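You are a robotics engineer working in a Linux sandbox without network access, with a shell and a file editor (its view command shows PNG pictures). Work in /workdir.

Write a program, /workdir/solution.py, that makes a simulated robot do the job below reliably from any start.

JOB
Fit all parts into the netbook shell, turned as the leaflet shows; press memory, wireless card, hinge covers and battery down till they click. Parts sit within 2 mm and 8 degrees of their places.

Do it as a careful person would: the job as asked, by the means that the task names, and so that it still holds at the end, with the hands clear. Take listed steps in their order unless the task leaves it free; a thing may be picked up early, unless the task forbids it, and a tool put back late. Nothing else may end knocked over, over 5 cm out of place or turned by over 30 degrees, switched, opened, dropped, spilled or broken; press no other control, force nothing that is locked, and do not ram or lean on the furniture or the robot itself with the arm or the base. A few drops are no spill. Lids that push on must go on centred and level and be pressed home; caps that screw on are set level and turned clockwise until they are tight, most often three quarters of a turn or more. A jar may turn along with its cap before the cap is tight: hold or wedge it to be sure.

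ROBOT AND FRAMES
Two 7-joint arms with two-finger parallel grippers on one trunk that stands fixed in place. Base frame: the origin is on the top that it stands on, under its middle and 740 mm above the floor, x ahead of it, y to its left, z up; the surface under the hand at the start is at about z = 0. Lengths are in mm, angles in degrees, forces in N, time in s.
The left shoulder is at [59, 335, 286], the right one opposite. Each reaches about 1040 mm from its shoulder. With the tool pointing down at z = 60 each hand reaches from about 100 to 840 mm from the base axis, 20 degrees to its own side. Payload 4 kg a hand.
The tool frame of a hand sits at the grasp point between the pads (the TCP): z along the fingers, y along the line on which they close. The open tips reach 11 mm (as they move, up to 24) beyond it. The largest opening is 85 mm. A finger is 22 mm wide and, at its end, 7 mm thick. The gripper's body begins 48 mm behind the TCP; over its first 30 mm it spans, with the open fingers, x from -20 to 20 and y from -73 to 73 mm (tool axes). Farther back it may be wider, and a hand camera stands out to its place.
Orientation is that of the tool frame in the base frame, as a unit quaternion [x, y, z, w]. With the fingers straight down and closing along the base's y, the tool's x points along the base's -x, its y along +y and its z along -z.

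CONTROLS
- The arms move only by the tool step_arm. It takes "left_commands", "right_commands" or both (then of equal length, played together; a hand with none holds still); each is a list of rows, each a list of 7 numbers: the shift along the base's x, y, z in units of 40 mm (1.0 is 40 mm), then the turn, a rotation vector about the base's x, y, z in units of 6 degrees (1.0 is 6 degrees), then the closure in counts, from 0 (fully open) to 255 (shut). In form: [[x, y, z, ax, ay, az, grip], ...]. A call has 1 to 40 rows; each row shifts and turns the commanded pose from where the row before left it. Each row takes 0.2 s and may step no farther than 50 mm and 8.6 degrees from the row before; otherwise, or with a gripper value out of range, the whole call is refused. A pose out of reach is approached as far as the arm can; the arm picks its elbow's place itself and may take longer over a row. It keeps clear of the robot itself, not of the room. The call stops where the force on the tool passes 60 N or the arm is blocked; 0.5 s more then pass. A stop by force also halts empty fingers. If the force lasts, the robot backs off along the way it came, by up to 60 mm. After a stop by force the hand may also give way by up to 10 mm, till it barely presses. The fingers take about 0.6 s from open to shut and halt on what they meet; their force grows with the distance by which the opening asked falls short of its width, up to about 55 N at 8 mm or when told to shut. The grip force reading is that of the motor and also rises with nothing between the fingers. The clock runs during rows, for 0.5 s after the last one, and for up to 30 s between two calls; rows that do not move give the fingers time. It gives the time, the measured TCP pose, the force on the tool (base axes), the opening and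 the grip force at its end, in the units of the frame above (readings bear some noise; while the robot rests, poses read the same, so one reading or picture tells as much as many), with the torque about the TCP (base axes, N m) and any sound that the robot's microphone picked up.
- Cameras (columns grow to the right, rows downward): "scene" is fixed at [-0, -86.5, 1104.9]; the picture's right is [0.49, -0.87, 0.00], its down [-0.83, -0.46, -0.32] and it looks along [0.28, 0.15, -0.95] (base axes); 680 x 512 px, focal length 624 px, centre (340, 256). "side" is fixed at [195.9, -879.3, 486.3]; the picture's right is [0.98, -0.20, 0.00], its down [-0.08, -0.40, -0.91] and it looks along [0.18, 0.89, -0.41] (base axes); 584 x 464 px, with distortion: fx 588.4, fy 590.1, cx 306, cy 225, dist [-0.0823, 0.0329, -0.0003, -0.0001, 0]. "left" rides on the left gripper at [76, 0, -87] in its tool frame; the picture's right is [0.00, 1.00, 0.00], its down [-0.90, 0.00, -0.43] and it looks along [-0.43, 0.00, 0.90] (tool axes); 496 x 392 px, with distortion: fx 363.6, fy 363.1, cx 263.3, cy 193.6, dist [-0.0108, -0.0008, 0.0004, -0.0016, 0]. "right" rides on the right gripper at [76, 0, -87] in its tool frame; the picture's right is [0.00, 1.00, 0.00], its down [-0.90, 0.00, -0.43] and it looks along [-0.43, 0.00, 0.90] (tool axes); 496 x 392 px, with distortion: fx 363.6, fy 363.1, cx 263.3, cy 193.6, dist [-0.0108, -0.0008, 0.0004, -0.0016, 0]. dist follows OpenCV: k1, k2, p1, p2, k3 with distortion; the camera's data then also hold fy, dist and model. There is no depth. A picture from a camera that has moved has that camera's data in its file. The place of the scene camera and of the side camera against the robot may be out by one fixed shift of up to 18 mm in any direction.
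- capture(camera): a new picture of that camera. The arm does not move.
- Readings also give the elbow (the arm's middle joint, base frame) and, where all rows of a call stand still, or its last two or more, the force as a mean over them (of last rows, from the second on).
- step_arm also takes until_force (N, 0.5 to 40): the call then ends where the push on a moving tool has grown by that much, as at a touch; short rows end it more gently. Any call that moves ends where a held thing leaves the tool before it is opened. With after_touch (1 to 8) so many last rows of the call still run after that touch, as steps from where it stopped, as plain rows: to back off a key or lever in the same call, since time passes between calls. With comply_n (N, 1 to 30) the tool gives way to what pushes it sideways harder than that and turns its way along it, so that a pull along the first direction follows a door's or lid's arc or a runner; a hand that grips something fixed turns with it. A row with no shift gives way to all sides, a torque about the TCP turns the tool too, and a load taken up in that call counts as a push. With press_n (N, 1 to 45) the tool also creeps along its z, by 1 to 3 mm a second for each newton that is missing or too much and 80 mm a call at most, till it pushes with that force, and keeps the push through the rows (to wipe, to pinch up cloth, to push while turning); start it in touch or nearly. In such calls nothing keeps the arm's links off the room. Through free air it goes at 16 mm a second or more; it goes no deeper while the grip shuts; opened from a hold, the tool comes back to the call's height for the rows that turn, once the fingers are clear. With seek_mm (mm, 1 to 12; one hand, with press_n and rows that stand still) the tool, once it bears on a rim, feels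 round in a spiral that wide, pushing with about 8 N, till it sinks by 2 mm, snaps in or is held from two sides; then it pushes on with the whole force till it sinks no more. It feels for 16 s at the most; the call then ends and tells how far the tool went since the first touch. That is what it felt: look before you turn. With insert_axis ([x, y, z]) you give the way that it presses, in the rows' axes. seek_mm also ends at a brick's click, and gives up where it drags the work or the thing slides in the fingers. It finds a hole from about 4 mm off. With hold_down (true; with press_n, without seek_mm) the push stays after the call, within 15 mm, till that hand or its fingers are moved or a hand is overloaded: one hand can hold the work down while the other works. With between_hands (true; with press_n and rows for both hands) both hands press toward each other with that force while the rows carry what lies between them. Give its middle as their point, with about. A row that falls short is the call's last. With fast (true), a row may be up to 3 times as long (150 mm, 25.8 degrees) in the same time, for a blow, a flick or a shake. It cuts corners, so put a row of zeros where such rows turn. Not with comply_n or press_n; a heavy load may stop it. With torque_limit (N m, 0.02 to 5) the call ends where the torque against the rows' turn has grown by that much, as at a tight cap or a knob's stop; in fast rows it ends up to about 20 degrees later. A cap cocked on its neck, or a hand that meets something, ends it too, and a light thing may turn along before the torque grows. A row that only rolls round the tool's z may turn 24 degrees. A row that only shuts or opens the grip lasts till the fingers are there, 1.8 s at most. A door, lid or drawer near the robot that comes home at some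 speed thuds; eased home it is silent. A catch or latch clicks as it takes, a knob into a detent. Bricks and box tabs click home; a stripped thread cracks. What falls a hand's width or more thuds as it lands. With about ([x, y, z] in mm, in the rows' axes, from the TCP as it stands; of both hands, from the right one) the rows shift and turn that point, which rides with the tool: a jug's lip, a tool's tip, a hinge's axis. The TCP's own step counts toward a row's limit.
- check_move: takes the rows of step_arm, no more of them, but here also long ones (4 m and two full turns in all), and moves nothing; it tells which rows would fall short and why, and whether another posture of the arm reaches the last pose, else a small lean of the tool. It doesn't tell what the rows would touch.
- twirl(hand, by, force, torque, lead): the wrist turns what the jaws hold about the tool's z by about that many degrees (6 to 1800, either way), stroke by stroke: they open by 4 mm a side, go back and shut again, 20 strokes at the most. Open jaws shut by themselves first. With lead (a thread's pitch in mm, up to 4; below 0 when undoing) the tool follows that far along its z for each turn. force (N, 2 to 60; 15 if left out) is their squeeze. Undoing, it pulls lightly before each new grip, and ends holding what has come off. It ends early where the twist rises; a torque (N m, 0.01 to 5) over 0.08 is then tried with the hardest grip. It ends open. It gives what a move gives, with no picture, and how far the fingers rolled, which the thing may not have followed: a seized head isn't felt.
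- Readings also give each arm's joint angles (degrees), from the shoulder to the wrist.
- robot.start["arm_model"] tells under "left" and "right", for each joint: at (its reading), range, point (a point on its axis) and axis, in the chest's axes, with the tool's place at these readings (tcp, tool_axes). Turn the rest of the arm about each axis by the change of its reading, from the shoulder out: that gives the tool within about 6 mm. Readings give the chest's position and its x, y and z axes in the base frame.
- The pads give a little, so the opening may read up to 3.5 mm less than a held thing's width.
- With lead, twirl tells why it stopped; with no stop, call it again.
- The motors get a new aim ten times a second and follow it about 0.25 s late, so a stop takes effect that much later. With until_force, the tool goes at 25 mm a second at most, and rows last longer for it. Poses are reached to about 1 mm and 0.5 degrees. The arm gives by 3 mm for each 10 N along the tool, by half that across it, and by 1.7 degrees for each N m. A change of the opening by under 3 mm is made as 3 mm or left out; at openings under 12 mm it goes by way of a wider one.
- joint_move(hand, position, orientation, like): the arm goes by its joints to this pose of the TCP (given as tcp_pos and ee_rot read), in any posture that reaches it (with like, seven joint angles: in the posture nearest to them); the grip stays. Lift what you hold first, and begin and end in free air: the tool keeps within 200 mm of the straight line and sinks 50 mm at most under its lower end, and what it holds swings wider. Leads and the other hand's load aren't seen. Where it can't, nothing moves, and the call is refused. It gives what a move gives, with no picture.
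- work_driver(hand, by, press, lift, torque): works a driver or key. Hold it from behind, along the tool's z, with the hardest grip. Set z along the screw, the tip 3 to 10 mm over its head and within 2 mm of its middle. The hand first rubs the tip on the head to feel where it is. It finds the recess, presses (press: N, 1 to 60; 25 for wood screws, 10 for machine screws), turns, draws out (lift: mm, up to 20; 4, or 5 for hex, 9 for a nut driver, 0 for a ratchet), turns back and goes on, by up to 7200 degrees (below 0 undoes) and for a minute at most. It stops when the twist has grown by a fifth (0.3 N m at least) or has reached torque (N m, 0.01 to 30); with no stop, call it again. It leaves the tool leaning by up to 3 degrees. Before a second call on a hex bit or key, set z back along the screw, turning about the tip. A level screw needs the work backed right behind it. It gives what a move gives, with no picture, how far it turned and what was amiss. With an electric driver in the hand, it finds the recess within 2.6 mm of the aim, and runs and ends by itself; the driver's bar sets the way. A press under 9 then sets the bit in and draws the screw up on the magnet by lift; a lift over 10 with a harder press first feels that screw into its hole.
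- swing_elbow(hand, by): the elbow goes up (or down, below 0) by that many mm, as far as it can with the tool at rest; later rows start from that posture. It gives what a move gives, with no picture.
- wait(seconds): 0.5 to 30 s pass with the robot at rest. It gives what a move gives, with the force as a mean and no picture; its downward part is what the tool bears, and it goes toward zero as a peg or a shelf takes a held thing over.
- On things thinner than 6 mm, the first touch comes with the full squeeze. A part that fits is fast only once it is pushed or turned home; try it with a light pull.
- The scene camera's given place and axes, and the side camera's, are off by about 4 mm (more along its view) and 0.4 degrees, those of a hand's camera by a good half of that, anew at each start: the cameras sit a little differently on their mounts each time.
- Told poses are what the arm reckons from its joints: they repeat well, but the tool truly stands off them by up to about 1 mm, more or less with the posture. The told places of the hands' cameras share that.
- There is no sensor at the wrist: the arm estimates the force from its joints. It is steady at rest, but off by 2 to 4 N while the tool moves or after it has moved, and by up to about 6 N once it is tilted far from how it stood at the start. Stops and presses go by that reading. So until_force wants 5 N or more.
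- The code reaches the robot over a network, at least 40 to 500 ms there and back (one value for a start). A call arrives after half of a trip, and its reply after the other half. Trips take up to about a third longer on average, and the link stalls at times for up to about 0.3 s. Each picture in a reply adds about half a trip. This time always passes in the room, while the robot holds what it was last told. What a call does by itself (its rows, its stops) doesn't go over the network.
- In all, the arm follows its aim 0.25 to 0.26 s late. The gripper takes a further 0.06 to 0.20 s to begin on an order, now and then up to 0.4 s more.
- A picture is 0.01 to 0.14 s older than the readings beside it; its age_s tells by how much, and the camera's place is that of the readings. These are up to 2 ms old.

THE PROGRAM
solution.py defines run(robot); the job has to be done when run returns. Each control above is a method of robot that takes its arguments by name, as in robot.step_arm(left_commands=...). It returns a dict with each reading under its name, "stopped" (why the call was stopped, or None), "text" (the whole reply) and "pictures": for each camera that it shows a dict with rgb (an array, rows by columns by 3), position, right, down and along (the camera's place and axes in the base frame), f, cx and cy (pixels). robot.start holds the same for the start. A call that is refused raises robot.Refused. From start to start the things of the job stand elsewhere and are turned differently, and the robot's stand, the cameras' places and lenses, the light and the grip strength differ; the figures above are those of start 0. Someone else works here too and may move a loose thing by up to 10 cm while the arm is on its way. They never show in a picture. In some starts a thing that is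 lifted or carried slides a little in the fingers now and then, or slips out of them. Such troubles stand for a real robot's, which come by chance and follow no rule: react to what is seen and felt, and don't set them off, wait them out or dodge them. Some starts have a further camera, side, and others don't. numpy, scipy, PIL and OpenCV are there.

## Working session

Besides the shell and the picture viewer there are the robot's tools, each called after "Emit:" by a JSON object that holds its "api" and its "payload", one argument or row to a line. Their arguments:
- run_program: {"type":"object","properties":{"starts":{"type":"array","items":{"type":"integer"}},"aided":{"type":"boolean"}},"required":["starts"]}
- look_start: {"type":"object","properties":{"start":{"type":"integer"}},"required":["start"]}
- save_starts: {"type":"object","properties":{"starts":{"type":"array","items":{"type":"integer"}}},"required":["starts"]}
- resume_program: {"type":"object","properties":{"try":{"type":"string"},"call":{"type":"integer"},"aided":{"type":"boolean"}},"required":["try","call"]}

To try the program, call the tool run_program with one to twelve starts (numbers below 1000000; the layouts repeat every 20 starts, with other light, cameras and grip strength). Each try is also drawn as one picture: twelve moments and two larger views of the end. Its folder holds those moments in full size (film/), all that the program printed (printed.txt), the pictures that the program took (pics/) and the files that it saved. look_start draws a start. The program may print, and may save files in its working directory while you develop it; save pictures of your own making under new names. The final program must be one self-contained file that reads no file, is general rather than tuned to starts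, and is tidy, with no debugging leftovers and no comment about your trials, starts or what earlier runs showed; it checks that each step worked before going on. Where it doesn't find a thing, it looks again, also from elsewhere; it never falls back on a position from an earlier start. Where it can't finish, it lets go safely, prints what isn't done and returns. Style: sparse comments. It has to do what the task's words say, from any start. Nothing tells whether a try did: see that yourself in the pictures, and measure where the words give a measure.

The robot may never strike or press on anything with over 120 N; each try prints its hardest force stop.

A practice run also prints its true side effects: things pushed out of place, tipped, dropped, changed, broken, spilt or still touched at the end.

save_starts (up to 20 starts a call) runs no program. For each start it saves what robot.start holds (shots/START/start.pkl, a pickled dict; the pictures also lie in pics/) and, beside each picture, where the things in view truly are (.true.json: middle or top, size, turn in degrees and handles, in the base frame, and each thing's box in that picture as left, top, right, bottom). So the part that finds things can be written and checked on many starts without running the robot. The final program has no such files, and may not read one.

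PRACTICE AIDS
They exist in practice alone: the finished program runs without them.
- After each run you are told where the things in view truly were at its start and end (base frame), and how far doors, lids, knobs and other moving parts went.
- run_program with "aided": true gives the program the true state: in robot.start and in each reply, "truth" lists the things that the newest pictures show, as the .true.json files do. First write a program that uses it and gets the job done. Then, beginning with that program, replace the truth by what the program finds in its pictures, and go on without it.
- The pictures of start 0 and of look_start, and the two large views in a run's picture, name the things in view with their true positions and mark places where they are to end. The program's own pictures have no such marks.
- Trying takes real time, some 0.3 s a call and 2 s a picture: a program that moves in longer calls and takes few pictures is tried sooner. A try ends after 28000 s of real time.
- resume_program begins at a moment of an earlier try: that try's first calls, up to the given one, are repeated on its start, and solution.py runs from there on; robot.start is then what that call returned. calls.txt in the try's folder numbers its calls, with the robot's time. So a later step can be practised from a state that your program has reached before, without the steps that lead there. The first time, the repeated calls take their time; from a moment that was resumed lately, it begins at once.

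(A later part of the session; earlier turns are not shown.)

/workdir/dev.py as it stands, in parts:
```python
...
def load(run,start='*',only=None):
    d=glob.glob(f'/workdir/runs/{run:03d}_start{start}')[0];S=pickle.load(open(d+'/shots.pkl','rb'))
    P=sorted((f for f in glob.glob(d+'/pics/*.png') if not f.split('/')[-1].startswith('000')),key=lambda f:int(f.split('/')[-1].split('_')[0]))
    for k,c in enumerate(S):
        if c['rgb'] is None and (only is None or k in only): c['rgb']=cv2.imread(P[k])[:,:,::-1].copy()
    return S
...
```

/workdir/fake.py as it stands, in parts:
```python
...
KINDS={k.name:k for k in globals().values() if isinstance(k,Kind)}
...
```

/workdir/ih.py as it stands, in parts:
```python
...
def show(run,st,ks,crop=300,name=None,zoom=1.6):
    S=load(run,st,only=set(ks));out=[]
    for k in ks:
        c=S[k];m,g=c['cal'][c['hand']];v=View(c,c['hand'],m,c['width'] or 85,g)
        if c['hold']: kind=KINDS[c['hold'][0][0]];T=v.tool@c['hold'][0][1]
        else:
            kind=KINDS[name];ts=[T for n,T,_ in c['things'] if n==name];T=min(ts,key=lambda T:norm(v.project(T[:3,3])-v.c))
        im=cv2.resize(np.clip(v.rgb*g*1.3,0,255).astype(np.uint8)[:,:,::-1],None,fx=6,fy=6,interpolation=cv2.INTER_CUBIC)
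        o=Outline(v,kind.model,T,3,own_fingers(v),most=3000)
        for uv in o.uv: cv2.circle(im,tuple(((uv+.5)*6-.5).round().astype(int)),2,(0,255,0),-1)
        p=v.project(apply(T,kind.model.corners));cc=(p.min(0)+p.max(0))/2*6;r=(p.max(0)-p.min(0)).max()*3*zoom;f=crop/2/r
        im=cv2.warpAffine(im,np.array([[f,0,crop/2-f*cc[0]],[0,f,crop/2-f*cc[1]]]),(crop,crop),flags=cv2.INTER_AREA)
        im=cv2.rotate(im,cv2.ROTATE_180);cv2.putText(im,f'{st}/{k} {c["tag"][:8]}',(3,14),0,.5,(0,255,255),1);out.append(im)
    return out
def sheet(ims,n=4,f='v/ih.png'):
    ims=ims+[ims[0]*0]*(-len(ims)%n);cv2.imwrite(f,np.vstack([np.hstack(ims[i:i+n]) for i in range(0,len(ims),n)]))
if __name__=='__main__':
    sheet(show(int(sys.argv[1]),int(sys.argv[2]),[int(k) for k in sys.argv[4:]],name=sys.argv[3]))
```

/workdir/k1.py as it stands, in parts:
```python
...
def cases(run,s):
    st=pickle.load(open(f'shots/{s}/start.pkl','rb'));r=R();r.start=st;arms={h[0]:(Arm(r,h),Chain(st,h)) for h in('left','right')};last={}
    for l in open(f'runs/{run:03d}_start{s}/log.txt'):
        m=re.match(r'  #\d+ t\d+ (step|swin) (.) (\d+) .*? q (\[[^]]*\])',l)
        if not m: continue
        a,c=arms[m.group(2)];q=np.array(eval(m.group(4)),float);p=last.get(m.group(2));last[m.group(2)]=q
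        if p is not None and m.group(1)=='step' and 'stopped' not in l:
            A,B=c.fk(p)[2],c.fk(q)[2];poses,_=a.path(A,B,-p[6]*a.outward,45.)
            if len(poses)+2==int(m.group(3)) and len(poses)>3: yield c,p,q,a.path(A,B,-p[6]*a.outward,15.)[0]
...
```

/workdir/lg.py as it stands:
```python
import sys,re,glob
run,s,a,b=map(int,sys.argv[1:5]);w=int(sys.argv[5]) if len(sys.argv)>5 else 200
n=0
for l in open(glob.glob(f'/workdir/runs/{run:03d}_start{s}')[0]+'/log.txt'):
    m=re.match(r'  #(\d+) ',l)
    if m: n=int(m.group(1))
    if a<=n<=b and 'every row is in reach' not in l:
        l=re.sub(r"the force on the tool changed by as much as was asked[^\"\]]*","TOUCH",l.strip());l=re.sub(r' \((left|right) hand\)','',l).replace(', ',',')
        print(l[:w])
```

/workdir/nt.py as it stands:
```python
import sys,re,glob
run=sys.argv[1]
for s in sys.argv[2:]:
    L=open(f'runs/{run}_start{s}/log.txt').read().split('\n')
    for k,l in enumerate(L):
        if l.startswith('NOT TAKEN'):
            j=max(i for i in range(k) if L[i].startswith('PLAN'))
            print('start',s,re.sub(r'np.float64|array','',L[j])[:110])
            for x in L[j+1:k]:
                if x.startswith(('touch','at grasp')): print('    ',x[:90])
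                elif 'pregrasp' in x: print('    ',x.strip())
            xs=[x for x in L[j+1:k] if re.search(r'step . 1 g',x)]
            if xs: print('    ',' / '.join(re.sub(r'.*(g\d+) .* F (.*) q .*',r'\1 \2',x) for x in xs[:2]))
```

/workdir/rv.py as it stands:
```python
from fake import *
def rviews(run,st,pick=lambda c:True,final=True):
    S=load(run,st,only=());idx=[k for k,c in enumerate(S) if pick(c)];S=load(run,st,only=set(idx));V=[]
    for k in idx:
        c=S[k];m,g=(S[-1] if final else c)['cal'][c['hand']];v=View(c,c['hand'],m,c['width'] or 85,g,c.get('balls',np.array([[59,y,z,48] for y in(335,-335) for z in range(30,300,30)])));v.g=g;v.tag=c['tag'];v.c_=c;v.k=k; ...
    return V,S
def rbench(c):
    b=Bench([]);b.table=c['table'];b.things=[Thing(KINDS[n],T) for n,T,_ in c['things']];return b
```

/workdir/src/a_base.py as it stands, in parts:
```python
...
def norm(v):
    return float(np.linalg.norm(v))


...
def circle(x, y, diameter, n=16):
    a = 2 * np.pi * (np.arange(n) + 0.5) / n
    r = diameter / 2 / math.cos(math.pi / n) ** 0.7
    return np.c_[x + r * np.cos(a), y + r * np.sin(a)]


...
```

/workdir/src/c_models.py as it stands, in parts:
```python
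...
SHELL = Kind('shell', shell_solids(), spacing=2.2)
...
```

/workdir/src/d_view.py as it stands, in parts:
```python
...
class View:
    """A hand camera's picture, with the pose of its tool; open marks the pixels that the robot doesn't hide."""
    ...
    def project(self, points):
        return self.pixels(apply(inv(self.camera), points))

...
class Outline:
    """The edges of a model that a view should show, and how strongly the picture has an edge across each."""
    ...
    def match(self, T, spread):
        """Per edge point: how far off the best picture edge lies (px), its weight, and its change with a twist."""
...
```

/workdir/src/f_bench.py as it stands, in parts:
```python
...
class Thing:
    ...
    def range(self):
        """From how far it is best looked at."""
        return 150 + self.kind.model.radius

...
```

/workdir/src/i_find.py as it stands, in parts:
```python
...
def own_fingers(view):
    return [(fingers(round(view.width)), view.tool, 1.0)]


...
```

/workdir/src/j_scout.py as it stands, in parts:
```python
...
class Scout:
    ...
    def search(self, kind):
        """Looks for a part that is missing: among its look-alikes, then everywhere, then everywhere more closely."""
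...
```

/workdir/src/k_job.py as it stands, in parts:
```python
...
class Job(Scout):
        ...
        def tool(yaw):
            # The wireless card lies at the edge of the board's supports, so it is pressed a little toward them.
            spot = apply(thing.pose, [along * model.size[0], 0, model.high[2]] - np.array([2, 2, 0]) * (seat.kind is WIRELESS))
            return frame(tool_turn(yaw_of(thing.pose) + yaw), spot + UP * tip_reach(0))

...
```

```bash
cd /workdir && python lg.py 15 11 478 545 170 | grep -v "^#.* step\|swin" | cut -c1-150; cat src/i_search.py | sed -n 1,175p
```

```text
#482 pic 117 right inspect coin cell
#485 pic 118 right inspect coin cell
#488 pic 119 right inspect coin cell
study coin cell 3 ('coin cell',array([244.65,263.88, 17.31]),9,'c0.82 e0.65 q1.43')
touch up memory module s0.52 n1092 [ 1.52 -1.48  1.63 -0.09 -0.02 -0.25]
PLAN coin cell ('right',480,np.float64(3.6),24,4.0,np.float64(1.6),'seat',array([ 0.  , 0.  ,24.43]),9,0)
#493 pic 120 right pregrasp
touch up coin cell s0.62 n192 [ 0.11 -0.06 -0.23 -0.02 -0.04 -0.21]
touch up coin cell s0.71 n48 [ 0.27  0.   -0.08 -0.01 -0.01 -0.07]
at grasp [ 0.36 -0.23  0.42  0.16 -0.13  0.08]
NOT TAKEN
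#505 pic 121 right inspect coin cell
#508 pic 122 right inspect coin cell
#511 pic 123 right inspect coin cell
study coin cell 3 ('coin cell',array([238.93,262.77, 13.19]),0,'c0.13 e0.27 q0.32')
#514 pic 124 right near
#517 pic 125 right near
#520 pic 126 right near
seen coin cell [236.93 265.03  15.26] c0.50 e0.66 s0.07 q1.01 3
not coin cell [449.9  246.57   9.73] c0.63 e0.45 s0.01 q1.02 1
#523 pic 127 right inspect coin cell
#526 pic 128 right inspect coin cell
#530 pic 129 right inspect coin cell
study coin cell 3 ('coin cell',array([237.07,265.38, 15.56]),28,'c0.34 e0.54 q0.71')
#533 pic 130 right near
#536 pic 131 right near
#539 pic 132 right near
not coin cell [236.73 264.77  15.38] c0.57 e0.64 s0.07 q1.06 3
SEARCH coin cell
#542 pic 133 right inspect hinge
#545 pic 134 right inspect hinge


# ---------------------------------------------------------------- finding parts

class Sighting:
    """A guess at a thing, with how well its colours and its edges agree with the pictures."""

    def __init__(self, kind, pose, edges, views, gap):
        self.kind, self.pose, self.edges, self.views = kind, pose, edges, views
        rest, fall = kind.resting(pose[2, :3])
        self.oddness = 0.04 * (fall > 0.5) + 0.05 * (rest[2] < 0.9) + 0.03 * np.clip(gap - 2.5, 0, 5) * (kind.model.size[2] > 7)
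        self.middle = apply(self.pose, kind.model.middle)
        self.judge()

    def judge(self):
        model = self.kind.model
        gained, area = colour_match(model, self.pose[None], self.views, 1500)
        self.colours = gained[0] / max(area[0], 1.0)
        spill = []
        for view in self.views:
            wide = max(4, round(4 * view.f[0] / norm(self.middle - view.camera[:3, 3])))
            at = np.flatnonzero(view.silhouette(model, self.pose, wide) & ~view.silhouette(model, self.pose, 1) & view.open)
            spill += list(np.maximum(view.news(self.kind.stuff, at), 0))
        self.spill = np.mean(spill or [0])
        self.quality = self.colours + self.edges - 1.5 * self.spill - self.oddness
        self.merit = (self.quality - 0.4 * (len(self.views) < 2)) * (area[0] / len(self.views)) ** 0.2


def colour_match(model, poses, views, most):
    """Per pose: the area in which the model accounts for the pictures better than what is known, and its whole area."""
    step = max(1, len(model.skin) // most)
    points = np.c_[model.skin, np.ones(len(model.skin))][::step].T.astype(np.float32)
    faces = (model.normals * model.areas[:, None] * step)[::step].T.astype(np.float32)
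    gained, area = np.zeros(len(poses)), np.zeros(len(poses))
    for view in views:
        A = (inv(view.camera) @ poses).astype(np.float32)
        to_eye = -unit(np.einsum('njk,nj->nk', A[:, :3, :3], A[:, :3, 3])).astype(np.float32)
        at = view.index(*(A[:, k] @ points for k in range(3)))
        weight = np.maximum(to_eye @ faces, 0) * view.open.take(at)
        gained += (weight * view.news(model.skin_stuffs[::step], at)).sum(1)
        area += weight.sum(1)
    return gained, area


def poses_from(kind, states, table):
    """A state is x, y, the lowest corner's height, the yaw, the tilt about x and y, and the number of the rest."""
    model = kind.model
    rests = np.array([turn_onto(rest, UP) for rest in kind.rests])[states[:, 6].astype(int)]
    tilts, yaws = (Rotation.from_rotvec(v, degrees=True) for v in (states[:, [4, 5, 5]] * [1, 1, 0], np.outer(states[:, 3], UP)))
    poses = np.tile(np.eye(4), (len(states), 1, 1))
    poses[:, :3, :3] = R = (tilts * yaws).as_matrix() @ rests
    poses[:, :2, 3] = states[:, :2] - (R @ model.middle)[:, :2]
    poses[:, 2, 3] = table + states[:, 2] - (R[:, 2] @ model.corners.T).min(1)
    return poses


def rough_poses(kind, spot, spread, views, table, rng):
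    """Poses near spot whose colours match well: half of them lying flat, half tilted, on each of the kind's rests."""
    n, kept, tries = 500, 6, 14
    tilt = 16 if kind.model.radius < 45 else 7
    groups = np.array(list(itertools.product(range(len(kind.rests)), (0, 1))))
    rest, tilted = np.repeat(groups, n, 0).T
    N = len(rest)
    states = np.c_[rng.normal(spot[:2], spread, (N, 2)), rng.choice([0, 8, 8, 15], N), rng.uniform(0, 360, N),
                   rng.normal(0, tilt, (N, 2)) * tilted[:, None], rest]
    scores = colour_match(kind.model, poses_from(kind, states, table), views, 120)[0]
    best = (np.argsort(-scores.reshape(-1, n))[:, :kept] + n * np.arange(len(groups))[:, None]).ravel()
    states, tilted = states[best], tilted[best]
    for scale in np.geomspace(1, 0.1, 11):
        steps = rng.normal(0, scale, (len(states), tries, 7)) * [spread / 2 + 1, spread / 2 + 1, 4, 14, tilt / 2, tilt / 2, 0]
        steps *= rng.random(steps.shape) < 0.6
        steps[:, :, 4:6] *= tilted[:, None, None]
        steps[:, 0] = 0
        trials = states[:, None] + steps
        trials[..., 2] = np.clip(trials[..., 2], 0, 32)
        trials[..., 4:6] = np.clip(trials[..., 4:6], -40, 40)
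        scores = colour_match(kind.model, poses_from(kind, trials.reshape(-1, 7), table), views, 260)[0].reshape(-1, tries)
        states, scores = trials[np.arange(len(states)), scores.argmax(1)], scores.max(1)
    poses, found = poses_from(kind, states, table), []
    leading = (scores.reshape(-1, kept) == scores.reshape(-1, kept).max(1, keepdims=True)).ravel()
    for k in np.lexsort([-scores, ~leading]):
        if scores[k] > 0.7 * scores.max() and not any(
                tilted[k] == t and kind.apart(poses[k], T) < 2.5 + kind.model.radius / 12 for T, t in found):
            found.append((poses[k], tilted[k]))
    return found


def best_views(views, spot, radius, most=4):
    """The views that show spot best, from sides that differ."""
    shown = {view: view.shows(spot, radius) for view in views}
    left, chosen = [view for view in views if shown[view] > 0.5], []

    def cost(view):
        way = spot - view.camera[:3, 3]
        alike = [max(0.0, 1 - norm(unit(way) - unit(spot - other.camera[:3, 3])) / 0.4) for other in chosen]
        return norm(way) / 300 + 2 * unit(way)[2] + sum(alike) - 4 * shown[view]

    while left and len(chosen) < most:
        chosen.append(min(left, key=cost))
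        left.remove(chosen[-1])
    return chosen


def sightings(bench, kind, spot, spread, views, most, guesses=()):
    """The likely poses of a thing of this kind near spot, best first."""
    fits = []
    for T, tilted in [(T, True) for T in guesses] + rough_poses(kind, spot, spread, views, bench.table, bench.rng)[:most]:
        slack = stiffness_in(T, apply(T, kind.model.middle), (3, 3, 3, *[8 if tilted else 0.02] * 2, 8))
        fits.append(fit_edges(kind.model, T, views, (5, 3, 1.5, 1)[kind.model.radius < 30:], slack, bench.screens(kind, T)))
    length = max([1] + [fit.count for fit in fits])
    found = [Sighting(kind, fit.pose, 0.3 + (fit.score - 0.3) * fit.count / length, views, bench.gap_under(kind, fit.pose))
             for fit in fits]
    return sorted(found, key=lambda sighting: -sighting.quality)


def contrast(kind, pose, views):
    """How plainly the views show a block's signs if it has this pose, or None if none of them faces a camera."""
    found = []
    for sign, view in itertools.product(kind.signs, views):
        dark, light = apply(pose, sign.dark), apply(pose, sign.light)
        facing = unit(view.camera[:3, 3] - dark[0]) @ pose[:3, :3] @ sign.normal
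        if facing > 0.33 and view.open.take(view.find(light)).all():
            dark, light = (sample(view.image, view.project(points)[None]).mean() for points in (dark, light))
            found.append((math.log((light + 5) / (dark + 5)), facing ** 2))
    return np.average([value for value, _ in found], weights=[weight for _, weight in found]) if found else None


def likely_spots(bench, kind, views, count):
    """Places where the views show unaccounted colours in about the amounts that this kind has."""
    model = kind.model
    areas = np.bincount(model.skin_stuffs, model.areas * np.maximum(model.normals[:, 2], 0))
    stuffs = np.flatnonzero(areas > 0.04 * areas.sum())
    points = np.dstack([bench.grid, np.full(bench.SHAPE, bench.table + 6 + 0.7 * model.high[2])])
    news, seen = np.zeros((len(stuffs) + 1, *bench.SHAPE)), np.zeros(bench.SHAPE)
    for view in views:
        at = view.find(points)
        shown = view.open.take(at)
        weight = unit(points[shown] - view.camera[:3, 3])[:, 2] ** 6
        news[:, shown] += weight * np.vstack([np.maximum(view.news(stuffs[:, None], at[shown]), 0), view.known.take(at[shown])])
        seen[shown] += weight
    news /= seen + 0.2
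    side = 2 * round(max(model.size[:2]) / 2 / bench.CELL) + 1
    inner, outer = (ndimage.uniform_filter(news, (1, n, n)) * (n * bench.CELL) ** 2 for n in (side, side + 6))
    clear = (outer - inner)[-1] / (((side + 6) ** 2 - side ** 2) * bench.CELL ** 2)
    score = np.minimum(inner[:-1], areas[stuffs, None, None]).sum(0) / areas[stuffs].sum() * clear ** 2
    score = ndimage.uniform_filter(score, max(1, side // 3))
    spots = []
    while len(spots) < count and score.max() > 0.03:
        spots.append(points[np.unravel_index(score.argmax(), score.shape)])
        score[np.linalg.norm(points - spots[-1], axis=-1) < 0.8 * model.radius + 9] = 0
    return spots


def detect(bench, wanted, views):
    """Adds to the bench as many of the wanted kinds as the views show, the big ones first."""
    wanted = list(wanted)
    for least in (60, 25, 0):
        kinds = list(dict.fromkeys(kind for kind in wanted if kind.model.radius > least))
        if not kinds:
            continue
        for view in views:
            view.account(bench.things)
        found = []
        for kind in kinds:
            for spot in likely_spots(bench, kind, views, wanted.count(kind) + 4):
                chosen = best_views(views, spot, 0.8 * kind.model.radius + 5)
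                if chosen:
                    found += sightings(bench, kind, spot, 3 + kind.model.radius / 7, chosen, 6)[:1]
        while found:
            best = max(found, key=lambda sighting: sighting.merit)
            found.remove(best)
            good = best.kind in wanted and best.quality > 0.6 and best.colours > 0.15 and sum(
                kind is best.kind and norm(spot - best.middle) < 15 for kind, spot in bench.mistaken) < 2
            note('  seen' if good else '  not' if best.colours > 0.1 else None, best.kind.name, best.middle, 'c%.2f e%.2f s%.2f q%.2f' % (best.colours, best.edges, best.spill, best.quality), len(best.views))
            if good:
```

```bash
cd /workdir && python - <<'EOF'
from ih import *
ims=[]
S=load(15,11,only=set(range(117,133)))
P=np.array([240,265,17.])
for k in (117,118,119,120,121,122,123,124,125,127,128,129):
    c=S[k];m,g=c['cal'][c['hand']];v=View(c,c['hand'],m,c['width'] or 85,g)
    p=v.project(P);r=30*v.f[0]/norm(P-v.camera[:3,3]);f=150/r
    im=cv2.warpAffine(v.rgb[:,:,::-1],np.array([[f,0,150-f*p[0]],[0,f,150-f*p[1]]]),(300,300),flags=cv2.INTER_CUBIC)
    im=cv2.rotate(im,cv2.ROTATE_180);cv2.putText(im,f'{k}',(3,14),0,.5,(0,255,255),1);ims.append(im)
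sheet(ims)
EOF
```

```text
Traceback (most recent call last):
  File "<stdin>", line 1, in <module>
  File "/workdir/ih.py", line 2, in <module>
    from rv import *
  File "/workdir/rv.py", line 1, in <module>
    from fake import *
  File "/workdir/fake.py", line 1, in <module>
    from sv import *
  File "/workdir/sv.py", line 1, in <module>
    from dev import *
  File "/workdir/dev.py", line 5, in <module>
    exec(compile(open(f).read(),f,'exec'))
    ~~~~^^^^^^^^^^^^^^^^^^^^^^^^^^^^^^^^^^
  File "/workdir/src/a_base.py", line 9, in <module>
    from scipy import ndimage
  File "/workdir/nt.py", line 2, in <module>
    run=sys.argv[1]
        ~~~~~~~~^^^
IndexError: list index out of range
```

View /workdir/v/ih.png

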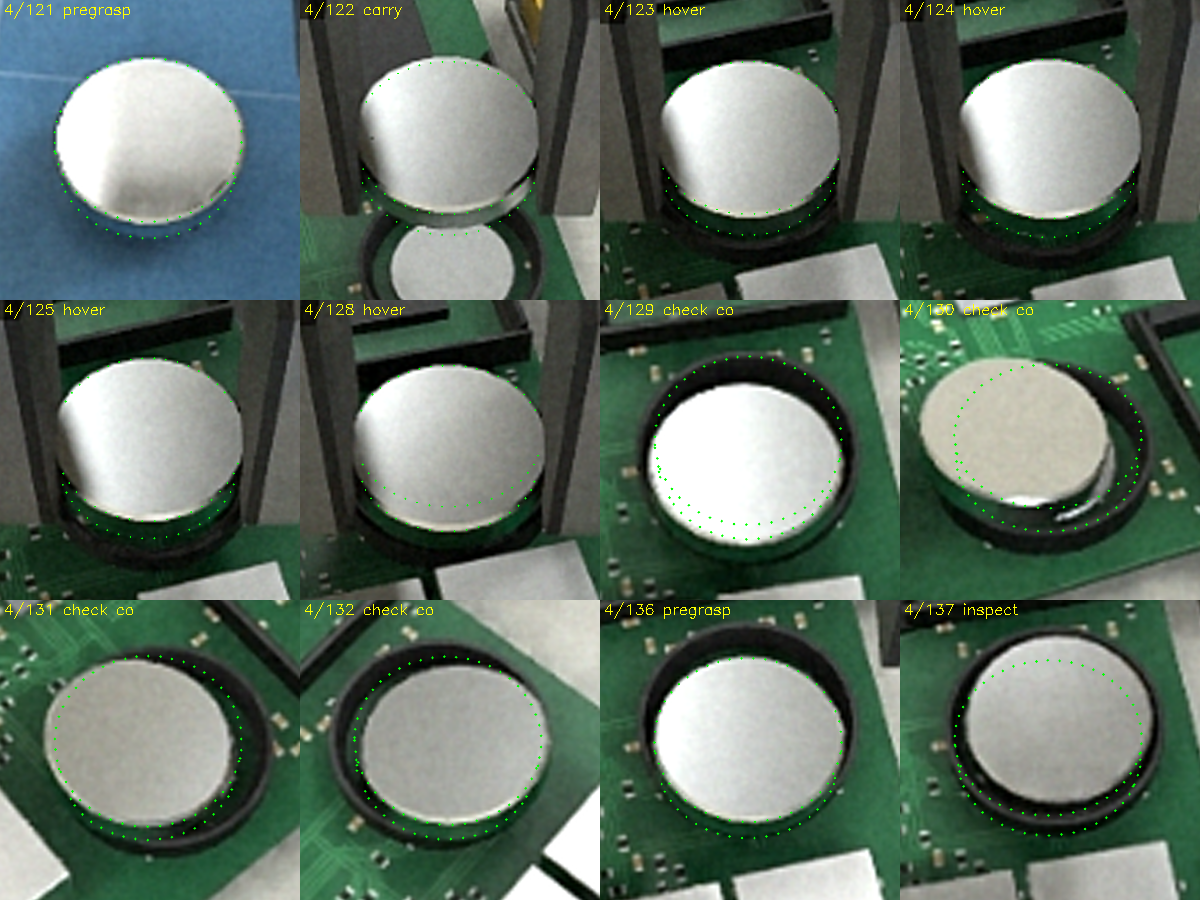

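```bash
cd /workdir && mv nt.py untaken.py && cat > at.py <<'EOF'
# at.py run start x y z radius pics... : crops round a point, with the things as known after the picture
from ih import *
def crops(run,st,P,R,ks,name=None,size=240):
    ims=[];S=load(run,st,only=set(ks))
    for k in ks:
        c=S[k];m,g=c['cal'][c['hand']];v=View(c,c['hand'],m,c['width'] or 85,g)
        p=v.project(P);r=R*v.f[0]/norm(P-v.camera[:3,3]);f=size/2/r;A=np.array([[f,0,size/2-f*p[0]],[0,f,size/2-f*p[1]]])
        im=cv2.warpAffine(np.ascontiguousarray(v.rgb[:,:,::-1]),A,(size,size),flags=cv2.INTER_CUBIC)
        if name:
            later=next((d for d in S[k:] if d['tag']!=c['tag']),c) if c['tag'].startswith(('inspect','near')) else c
            Ts=[v.tool@c['hold'][0][1]] if c['hold'] and c['hold'][0][0]==name else [T for n,T,_ in later['things'] if n==name]
            for T in Ts:
                for uv in Outline(v,KINDS[name].model,T,3,own_fingers(v),most=3000).uv: cv2.circle(im,tuple((A@[*uv,1]).round().astype(int)),1,(255,0,255),-1)
        im=cv2.rotate(im,cv2.ROTATE_180);cv2.putText(im,f'{k} {c["tag"][:8]}',(3,14),0,.5,(0,255,255),1);ims.append(im)
    return ims
if __name__=='__main__':
    a=sys.argv;sheet(crops(int(a[1]),int(a[2]),np.array(a[3:6],float),float(a[6]),[int(k) for k in a[8:]],a[7] if a[7]!='-' else None),5)
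EOF
python at.py 15 11 241 265 17 28 "coin cell" 117 118 119 120 121 122 123 127 128 129
```

```text
(no output)
```

View /workdir/v/ih.png

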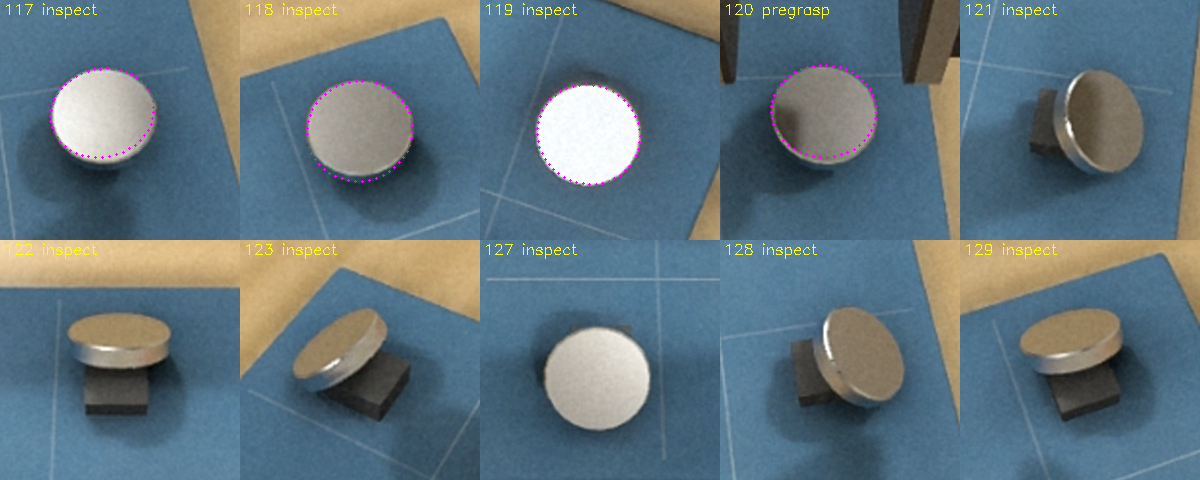

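```bash
cd /workdir && cat > brief.py <<'EOF'
# brief.py run start a b : compact log
import sys,re,subprocess
out=subprocess.run(['python','lg.py',*sys.argv[1:5],'400'],capture_output=True,text=True).stdout
for l in out.split('\n'):
    if l.startswith(('free','base','shell')) and len(sys.argv)<6: continue
    if re.match(r'#\d+ t\d+ (step|swin)',l):
        if 'TOUCH' not in l and 'heard' not in l and 'press_n' not in l and not re.search(r'step . 1 g',l): continue
        l=re.sub(r' q \[.*?\]| t\d+ step|\{.*?\}','',l);l=re.sub(r'\["stopped in row \d+: TOUCH"\]','TOUCH',l)
    l=re.sub(r'np.float64|array','',l);l=re.sub(r'(\.\d\d)\d+',r'\1',l);l=re.sub(r'\s+',' ',l)
    print(l[:135])
EOF
python brief.py 15 9 395 458 | grep -v "^touch up [^m]"; grep -h "^PLAN main" runs/015_start*/log.txt | sed 's/np.float64//g; s/array//' | cut -c1-110
```

```text
#395 r 1 g212 [340.0,-90.9,45.3] F [1.5,0.6,2.9] w 15.0 0.0
#399 pic 99 right check drive buffer
#402 pic 100 right check drive buffer
sits drive buffer s0.79 n105 [ 0.12 0.1 -0.35 -0.37 -0.44 -0.35]
==== FILL main board
#407 pic 101 left inspect main board
#410 pic 102 left inspect main board
#413 pic 103 left inspect main board
study main board 3 ('main board',([477.89,323.8 , 19.16]),8,'c0.64 e0.59 q1.18')
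PLAN main board ('left',0,(3.6),34.8,4.0,0.0,'seat',([ 3. ,-24. , 25.66]),8,0)
#417 pic 104 left pregrasp
touch up main board s0.57 n2000 [ 0.07 -0.1 0.07 -0.03 -0.03 0.03]
touch up main board s0.60 n500 [ 0.11 -0.09 0.06 -0.02 -0.04 -0.02]
at grasp [ 0.49 0.03 -0.34 -0.05 0.22 -0.09]
#421 l 1 g175 [455.2,331.7,36.4] F [-1.0,0.9,1.8] w 34.7 61.4
#422 l 1 g175 [455.3,331.8,36.3] F [-2.0,2.1,1.9] w 34.7 61.1
#426 pic 105 left carry
in hand s0.50 n500 [-0.01 -0.01 0. 0.03 -0.01 0.47]
#428 pic 106 left hover
in hand s0.51 n500 [ 0.02 -0.01 0.06 0.01 -0.13 0.45]
off [0.59 0.63 0.2 ] [1.1 0.94 0.37]
#430 pic 107 left hover
in hand s0.50 n500 [ 0.01 -0. 0.02 0.03 -0.02 0.45]
off [-0.18 0.33 1.63] [0.26 0.39 1.88]
#432 pic 108 left hover
in hand s0.50 n500 [-0. -0. 0.07 0.03 0.04 0.43]
off [ 0.32 -0.43 -0.32] [0.46 0.53 0.82]
#434 pic 109 left hover
in hand s0.51 n500 [ 0.01 -0. 0.08 0.02 -0.02 0.43]
off [ 0.15 0.02 -0.04] [0.26 0.09 0.07]
#435 l 6 g175 [374.2,48.6,45.1] F [0.5,1.2,0.5] w 34.7 60.9 TOUCH
#436 l 6 g175 [373.8,49.1,45.2] F [-0.3,0.3,2.1] w 34.7 61.6 TOUCH
down 7.46 [0.45 0.06 7.47] [-0.3 0.3 2.1]
#439 pic 110 left hover
in hand s0.50 n500 [ 0. -0.01 0.1 0.04 -0.13 0.37]
off [-0.07 0.22 0.05] [0.1 0.23 0.16]
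#440 l 6 g175 [374.2,48.3,45.3] F [-1.5,0.9,1.8] w 34.7 61.8 TOUCH
down 7.71 [ 0.9 -0.69 7.71] [-1.5 0.9 1.8]
#441 l 3 g175 [371.8,51.7,39.3] F [-0.9,1.8,2.7] w 34.7 61.6 ['the left tool went since the first touch: [-2.1,2.6,-5.9]','stopped in r
sought 1.71 [-1.5 2.71 1.71] [-0.9 1.8 2.7]
#444 pic 111 left hover
in hand s0.51 n500 [ 0.09 0.03 0.21 0.15 -0.28 0.28]
off [-0.37 0.87 -0.23] [0.76 1.08 0.4 ]
#446 pic 112 left hover
in hand s0.51 n500 [ 0.08 0.03 0.2 0.15 -0.29 0.27]
off [ 0.15 -0.05 0.74] [0.51 0.26 1.06]
#448 pic 113 left hover
in hand s0.50 n500 [ 0.1 0.03 0.18 0.16 -0.38 0.26]
off [ 0.24 -0.46 0.26] [0.71 0.71 0.55]
#450 pic 114 left hover
in hand s0.49 n500 [ 0.14 0.02 0.19 0.17 -0.54 0.25]
off [0.35 0.4 0.38] [0.37 0.43 0.73]
#452 pic 115 left hover
in hand s0.51 n500 [ 0.15 0.02 0.21 0.15 -0.69 0.23]
off [ 0.59 -0.23 0.41] [0.68 0.29 0.69]
#454 pic 116 left hover
in hand s0.50 n500 [ 0.16 0.02 0.24 0.18 -0.7 0.22]
off [-0.46 -0.06 0.14] [0.5 0.1 0.5]
#455 l 6 g175 [373.7,47.6,45.4] F [-0.3,0.5,1.5] w 34.7 61.9 TOUCH
down 8.19 [-0.03 -0.29 8.19] [-0.3 0.5 1.5]
#456 l 3 g175 [371.7,51.2,39.2] F [0.1,-0.1,1.6] w 34.7 62.2 ['the left tool went since the first touch: [-1.7,3.4,-5.9]','stopped in r
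sought 1.99 [-2.03 3.31 1.99] [ 0.1 -0.1 1.6]
PUT ASIDE

PLAN main board ('right', 0, (3.6), 34.8, 4.0, 0.0, 'seat', ([  3.  , -24.  ,  25.66]), 9, 0)
PLAN main board ('right', 32, (7.2), 34.8, 4.0, 0.0, 'seat', ([  3.  , -24.  ,  25.66]), 9, 0)
PLAN main board ('left', 32, (8.2), 34.8, 4.0, 0.0, 'seat', ([  3.  , -24.  ,  25.66]), 9, 0)
PLAN main board ('left', 32, (2.9), 34.8, 4.0, 0.0, 'seat', ([  3.  , -24.  ,  25.66]), 8, 0)
PLAN main board ('left', 32, (3.2), 34.8, 4.0, 0.0, 'seat', ([  3.  , -24.  ,  25.66]), 8, 0)
PLAN main board ('left', 32, (3.0), 34.8, 4.0, 0.0, 'seat', ([  3.  , -24.  ,  25.66]), 6, 0)
PLAN main board ('left', 32, (2.2), 34.8, 4.0, 0.0, 'seat', ([  3.  , -24.  ,  25.66]), 0, 0)
PLAN main board ('left', 32, (2.7), 34.8, 4.0, 0.0, 'seat', ([  3.  , -24.  ,  25.66]), 8, 0)
PLAN main board ('left', 0, (4.0), 34.8, 2.5, 0.0, 'seat', ([ -3.  , -24.  ,  25.66]), 8, 0)
PLAN main board ('left', 32, (5.5), 34.8, 4.0, 0.0, 'seat', ([  3.  , -24.  ,  25.66]), 12, 0)
PLAN main board ('left', 32, (3.3), 34.8, 2.5, 0.0, 'seat', ([ -3.  , -24.  ,  25.66]), 8, 0)
PLAN main board ('left', 0, (4.1), 34.8, 4.0, 0.0, 'seat', ([  3.  , -24.  ,  25.66]), 12, 0)
PLAN main board ('left', 32, (2.4), 34.8, 4.0, 0.0, 'seat', ([  3.  , -24.  ,  25.66]), 0, 0)
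PLAN main board ('left', 32, (3.7), 34.8, 4.0, 0.0, 'seat', ([  3.  , -24.  ,  25.66]), 8, 0)
PLAN main board ('left', 0, (3.6), 34.8, 4.0, 0.0, 'seat', ([  3.  , -24.  ,  25.66]), 8, 0)
PLAN main board ('left', 32, (3.6), 34.8, 4.0, 0.0, 'seat', ([  3.  , -24.  ,  25.66]), 8, 0)
PLAN main board ('left', 63, (6.1), 34.8, 4.0, 0.0, 'seat', ([ -0.4 , -24.  ,  27.57]), 5, 11)
```

```bash
cd /workdir && cat > ov.py <<'EOF'
# ov.py run start pics... : whole pictures with the outlines of shell and held thing (as after the picture)
from rv import *
run,st=int(sys.argv[1]),int(sys.argv[2]);ks=[int(k) for k in sys.argv[3:]]
S=load(run,st,only=set(ks));ims=[]
for k in ks:
    c=S[k];m,g=c['cal'][c['hand']];v=View(c,c['hand'],m,c['width'] or 85,g);n=S[min(k+1,len(S)-1)]
    im=cv2.resize(v.rgb[:,:,::-1],None,fx=2,fy=2,interpolation=cv2.INTER_CUBIC)
    def dots(model,T,col,scr):
        for uv in Outline(v,model,T,3,scr,most=3000).uv: cv2.circle(im,tuple((uv*2+.5).round().astype(int)),1,col,-1)
    dots(SHELL.model,n['things'][0][1],(0,0,255),())
    if c['hold']: h=(n['hold'] or c['hold'])[0];dots(KINDS[h[0]].model,v.tool@h[1],(255,0,255),own_fingers(v))
    ims.append(cv2.rotate(im,cv2.ROTATE_180))
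cv2.imwrite('v/ov.png',np.hstack(ims))
EOF
python ov.py 15 9 109 111
```

```text
(no output)
```

View /workdir/v/ov.png

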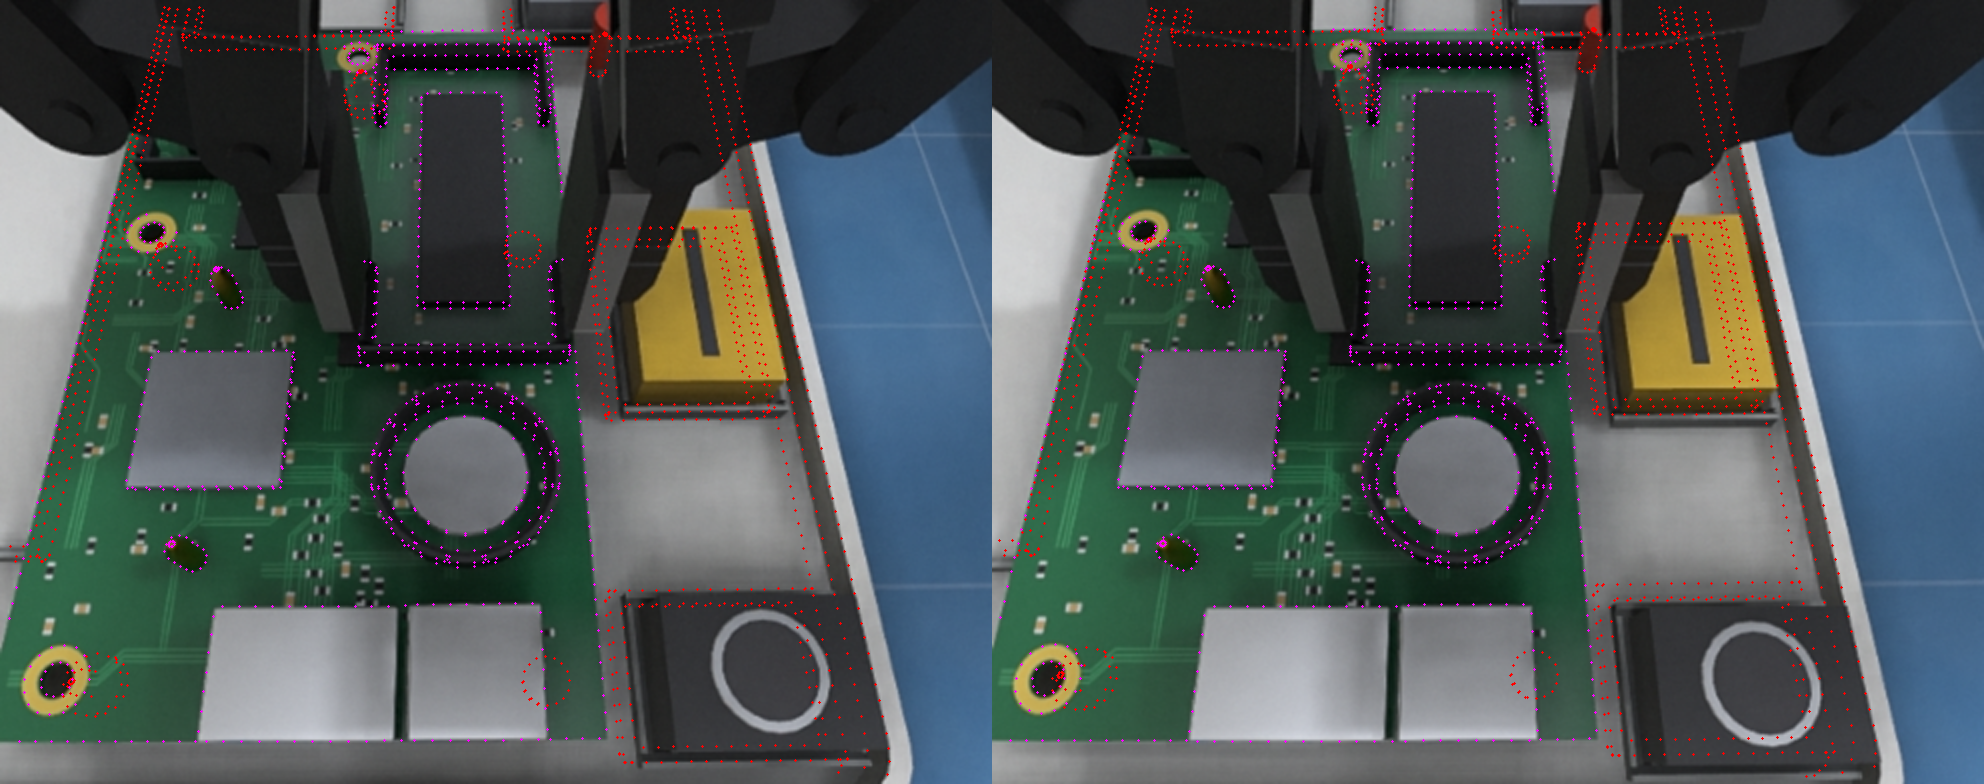

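```bash
cd /workdir && ls && wc -l src/*.py
```

```text
X18.pkl
__pycache__
at.py
body.py
body_close.py
body_survey.py
body_thin.py
brief.py
cal.pkl
col.npy
coln.npy
dev.py
e1.py
ed.py
ev.py
ex.py
fake.py
fin.py
gains.pkl
geo.py
ih.py
k1.py
k2.py
k3.py
kin.py
lg.py
m2.py
m3.py
m4.py
m5.py
m6.py
m7.py
m_shell.py
mk.sh
mounts.pkl
old
ov.py
par_shell.pkl
par_shell2.pkl
pics
runs
rv.py
s1.py
s10.py
s11.py
s2.py
s3.py
s4.py
s5.py
s6.py
s7.py
s8.py
s9.py
sf.py
shots
sl.py
solution.py
spy.py
src
st.py
start0
sv.py
t1.py
t10.py
t11.py
t12.py
t13.py
t14.py
t2.py
t3.py
t3d.py
t4.py
t5.py
t6.py
t7.py
t8.py
t9.py
untaken.py
v
   219 src/a_base.py
    45 src/b_stuff.py
   225 src/c_models.py
   217 src/d_view.py
   141 src/f_bench.py
   412 src/g_arm.py
   220 src/h_plan.py
    94 src/i_find.py
   230 src/i_search.py
   202 src/j_scout.py
   350 src/k_job.py
  2355 total
```

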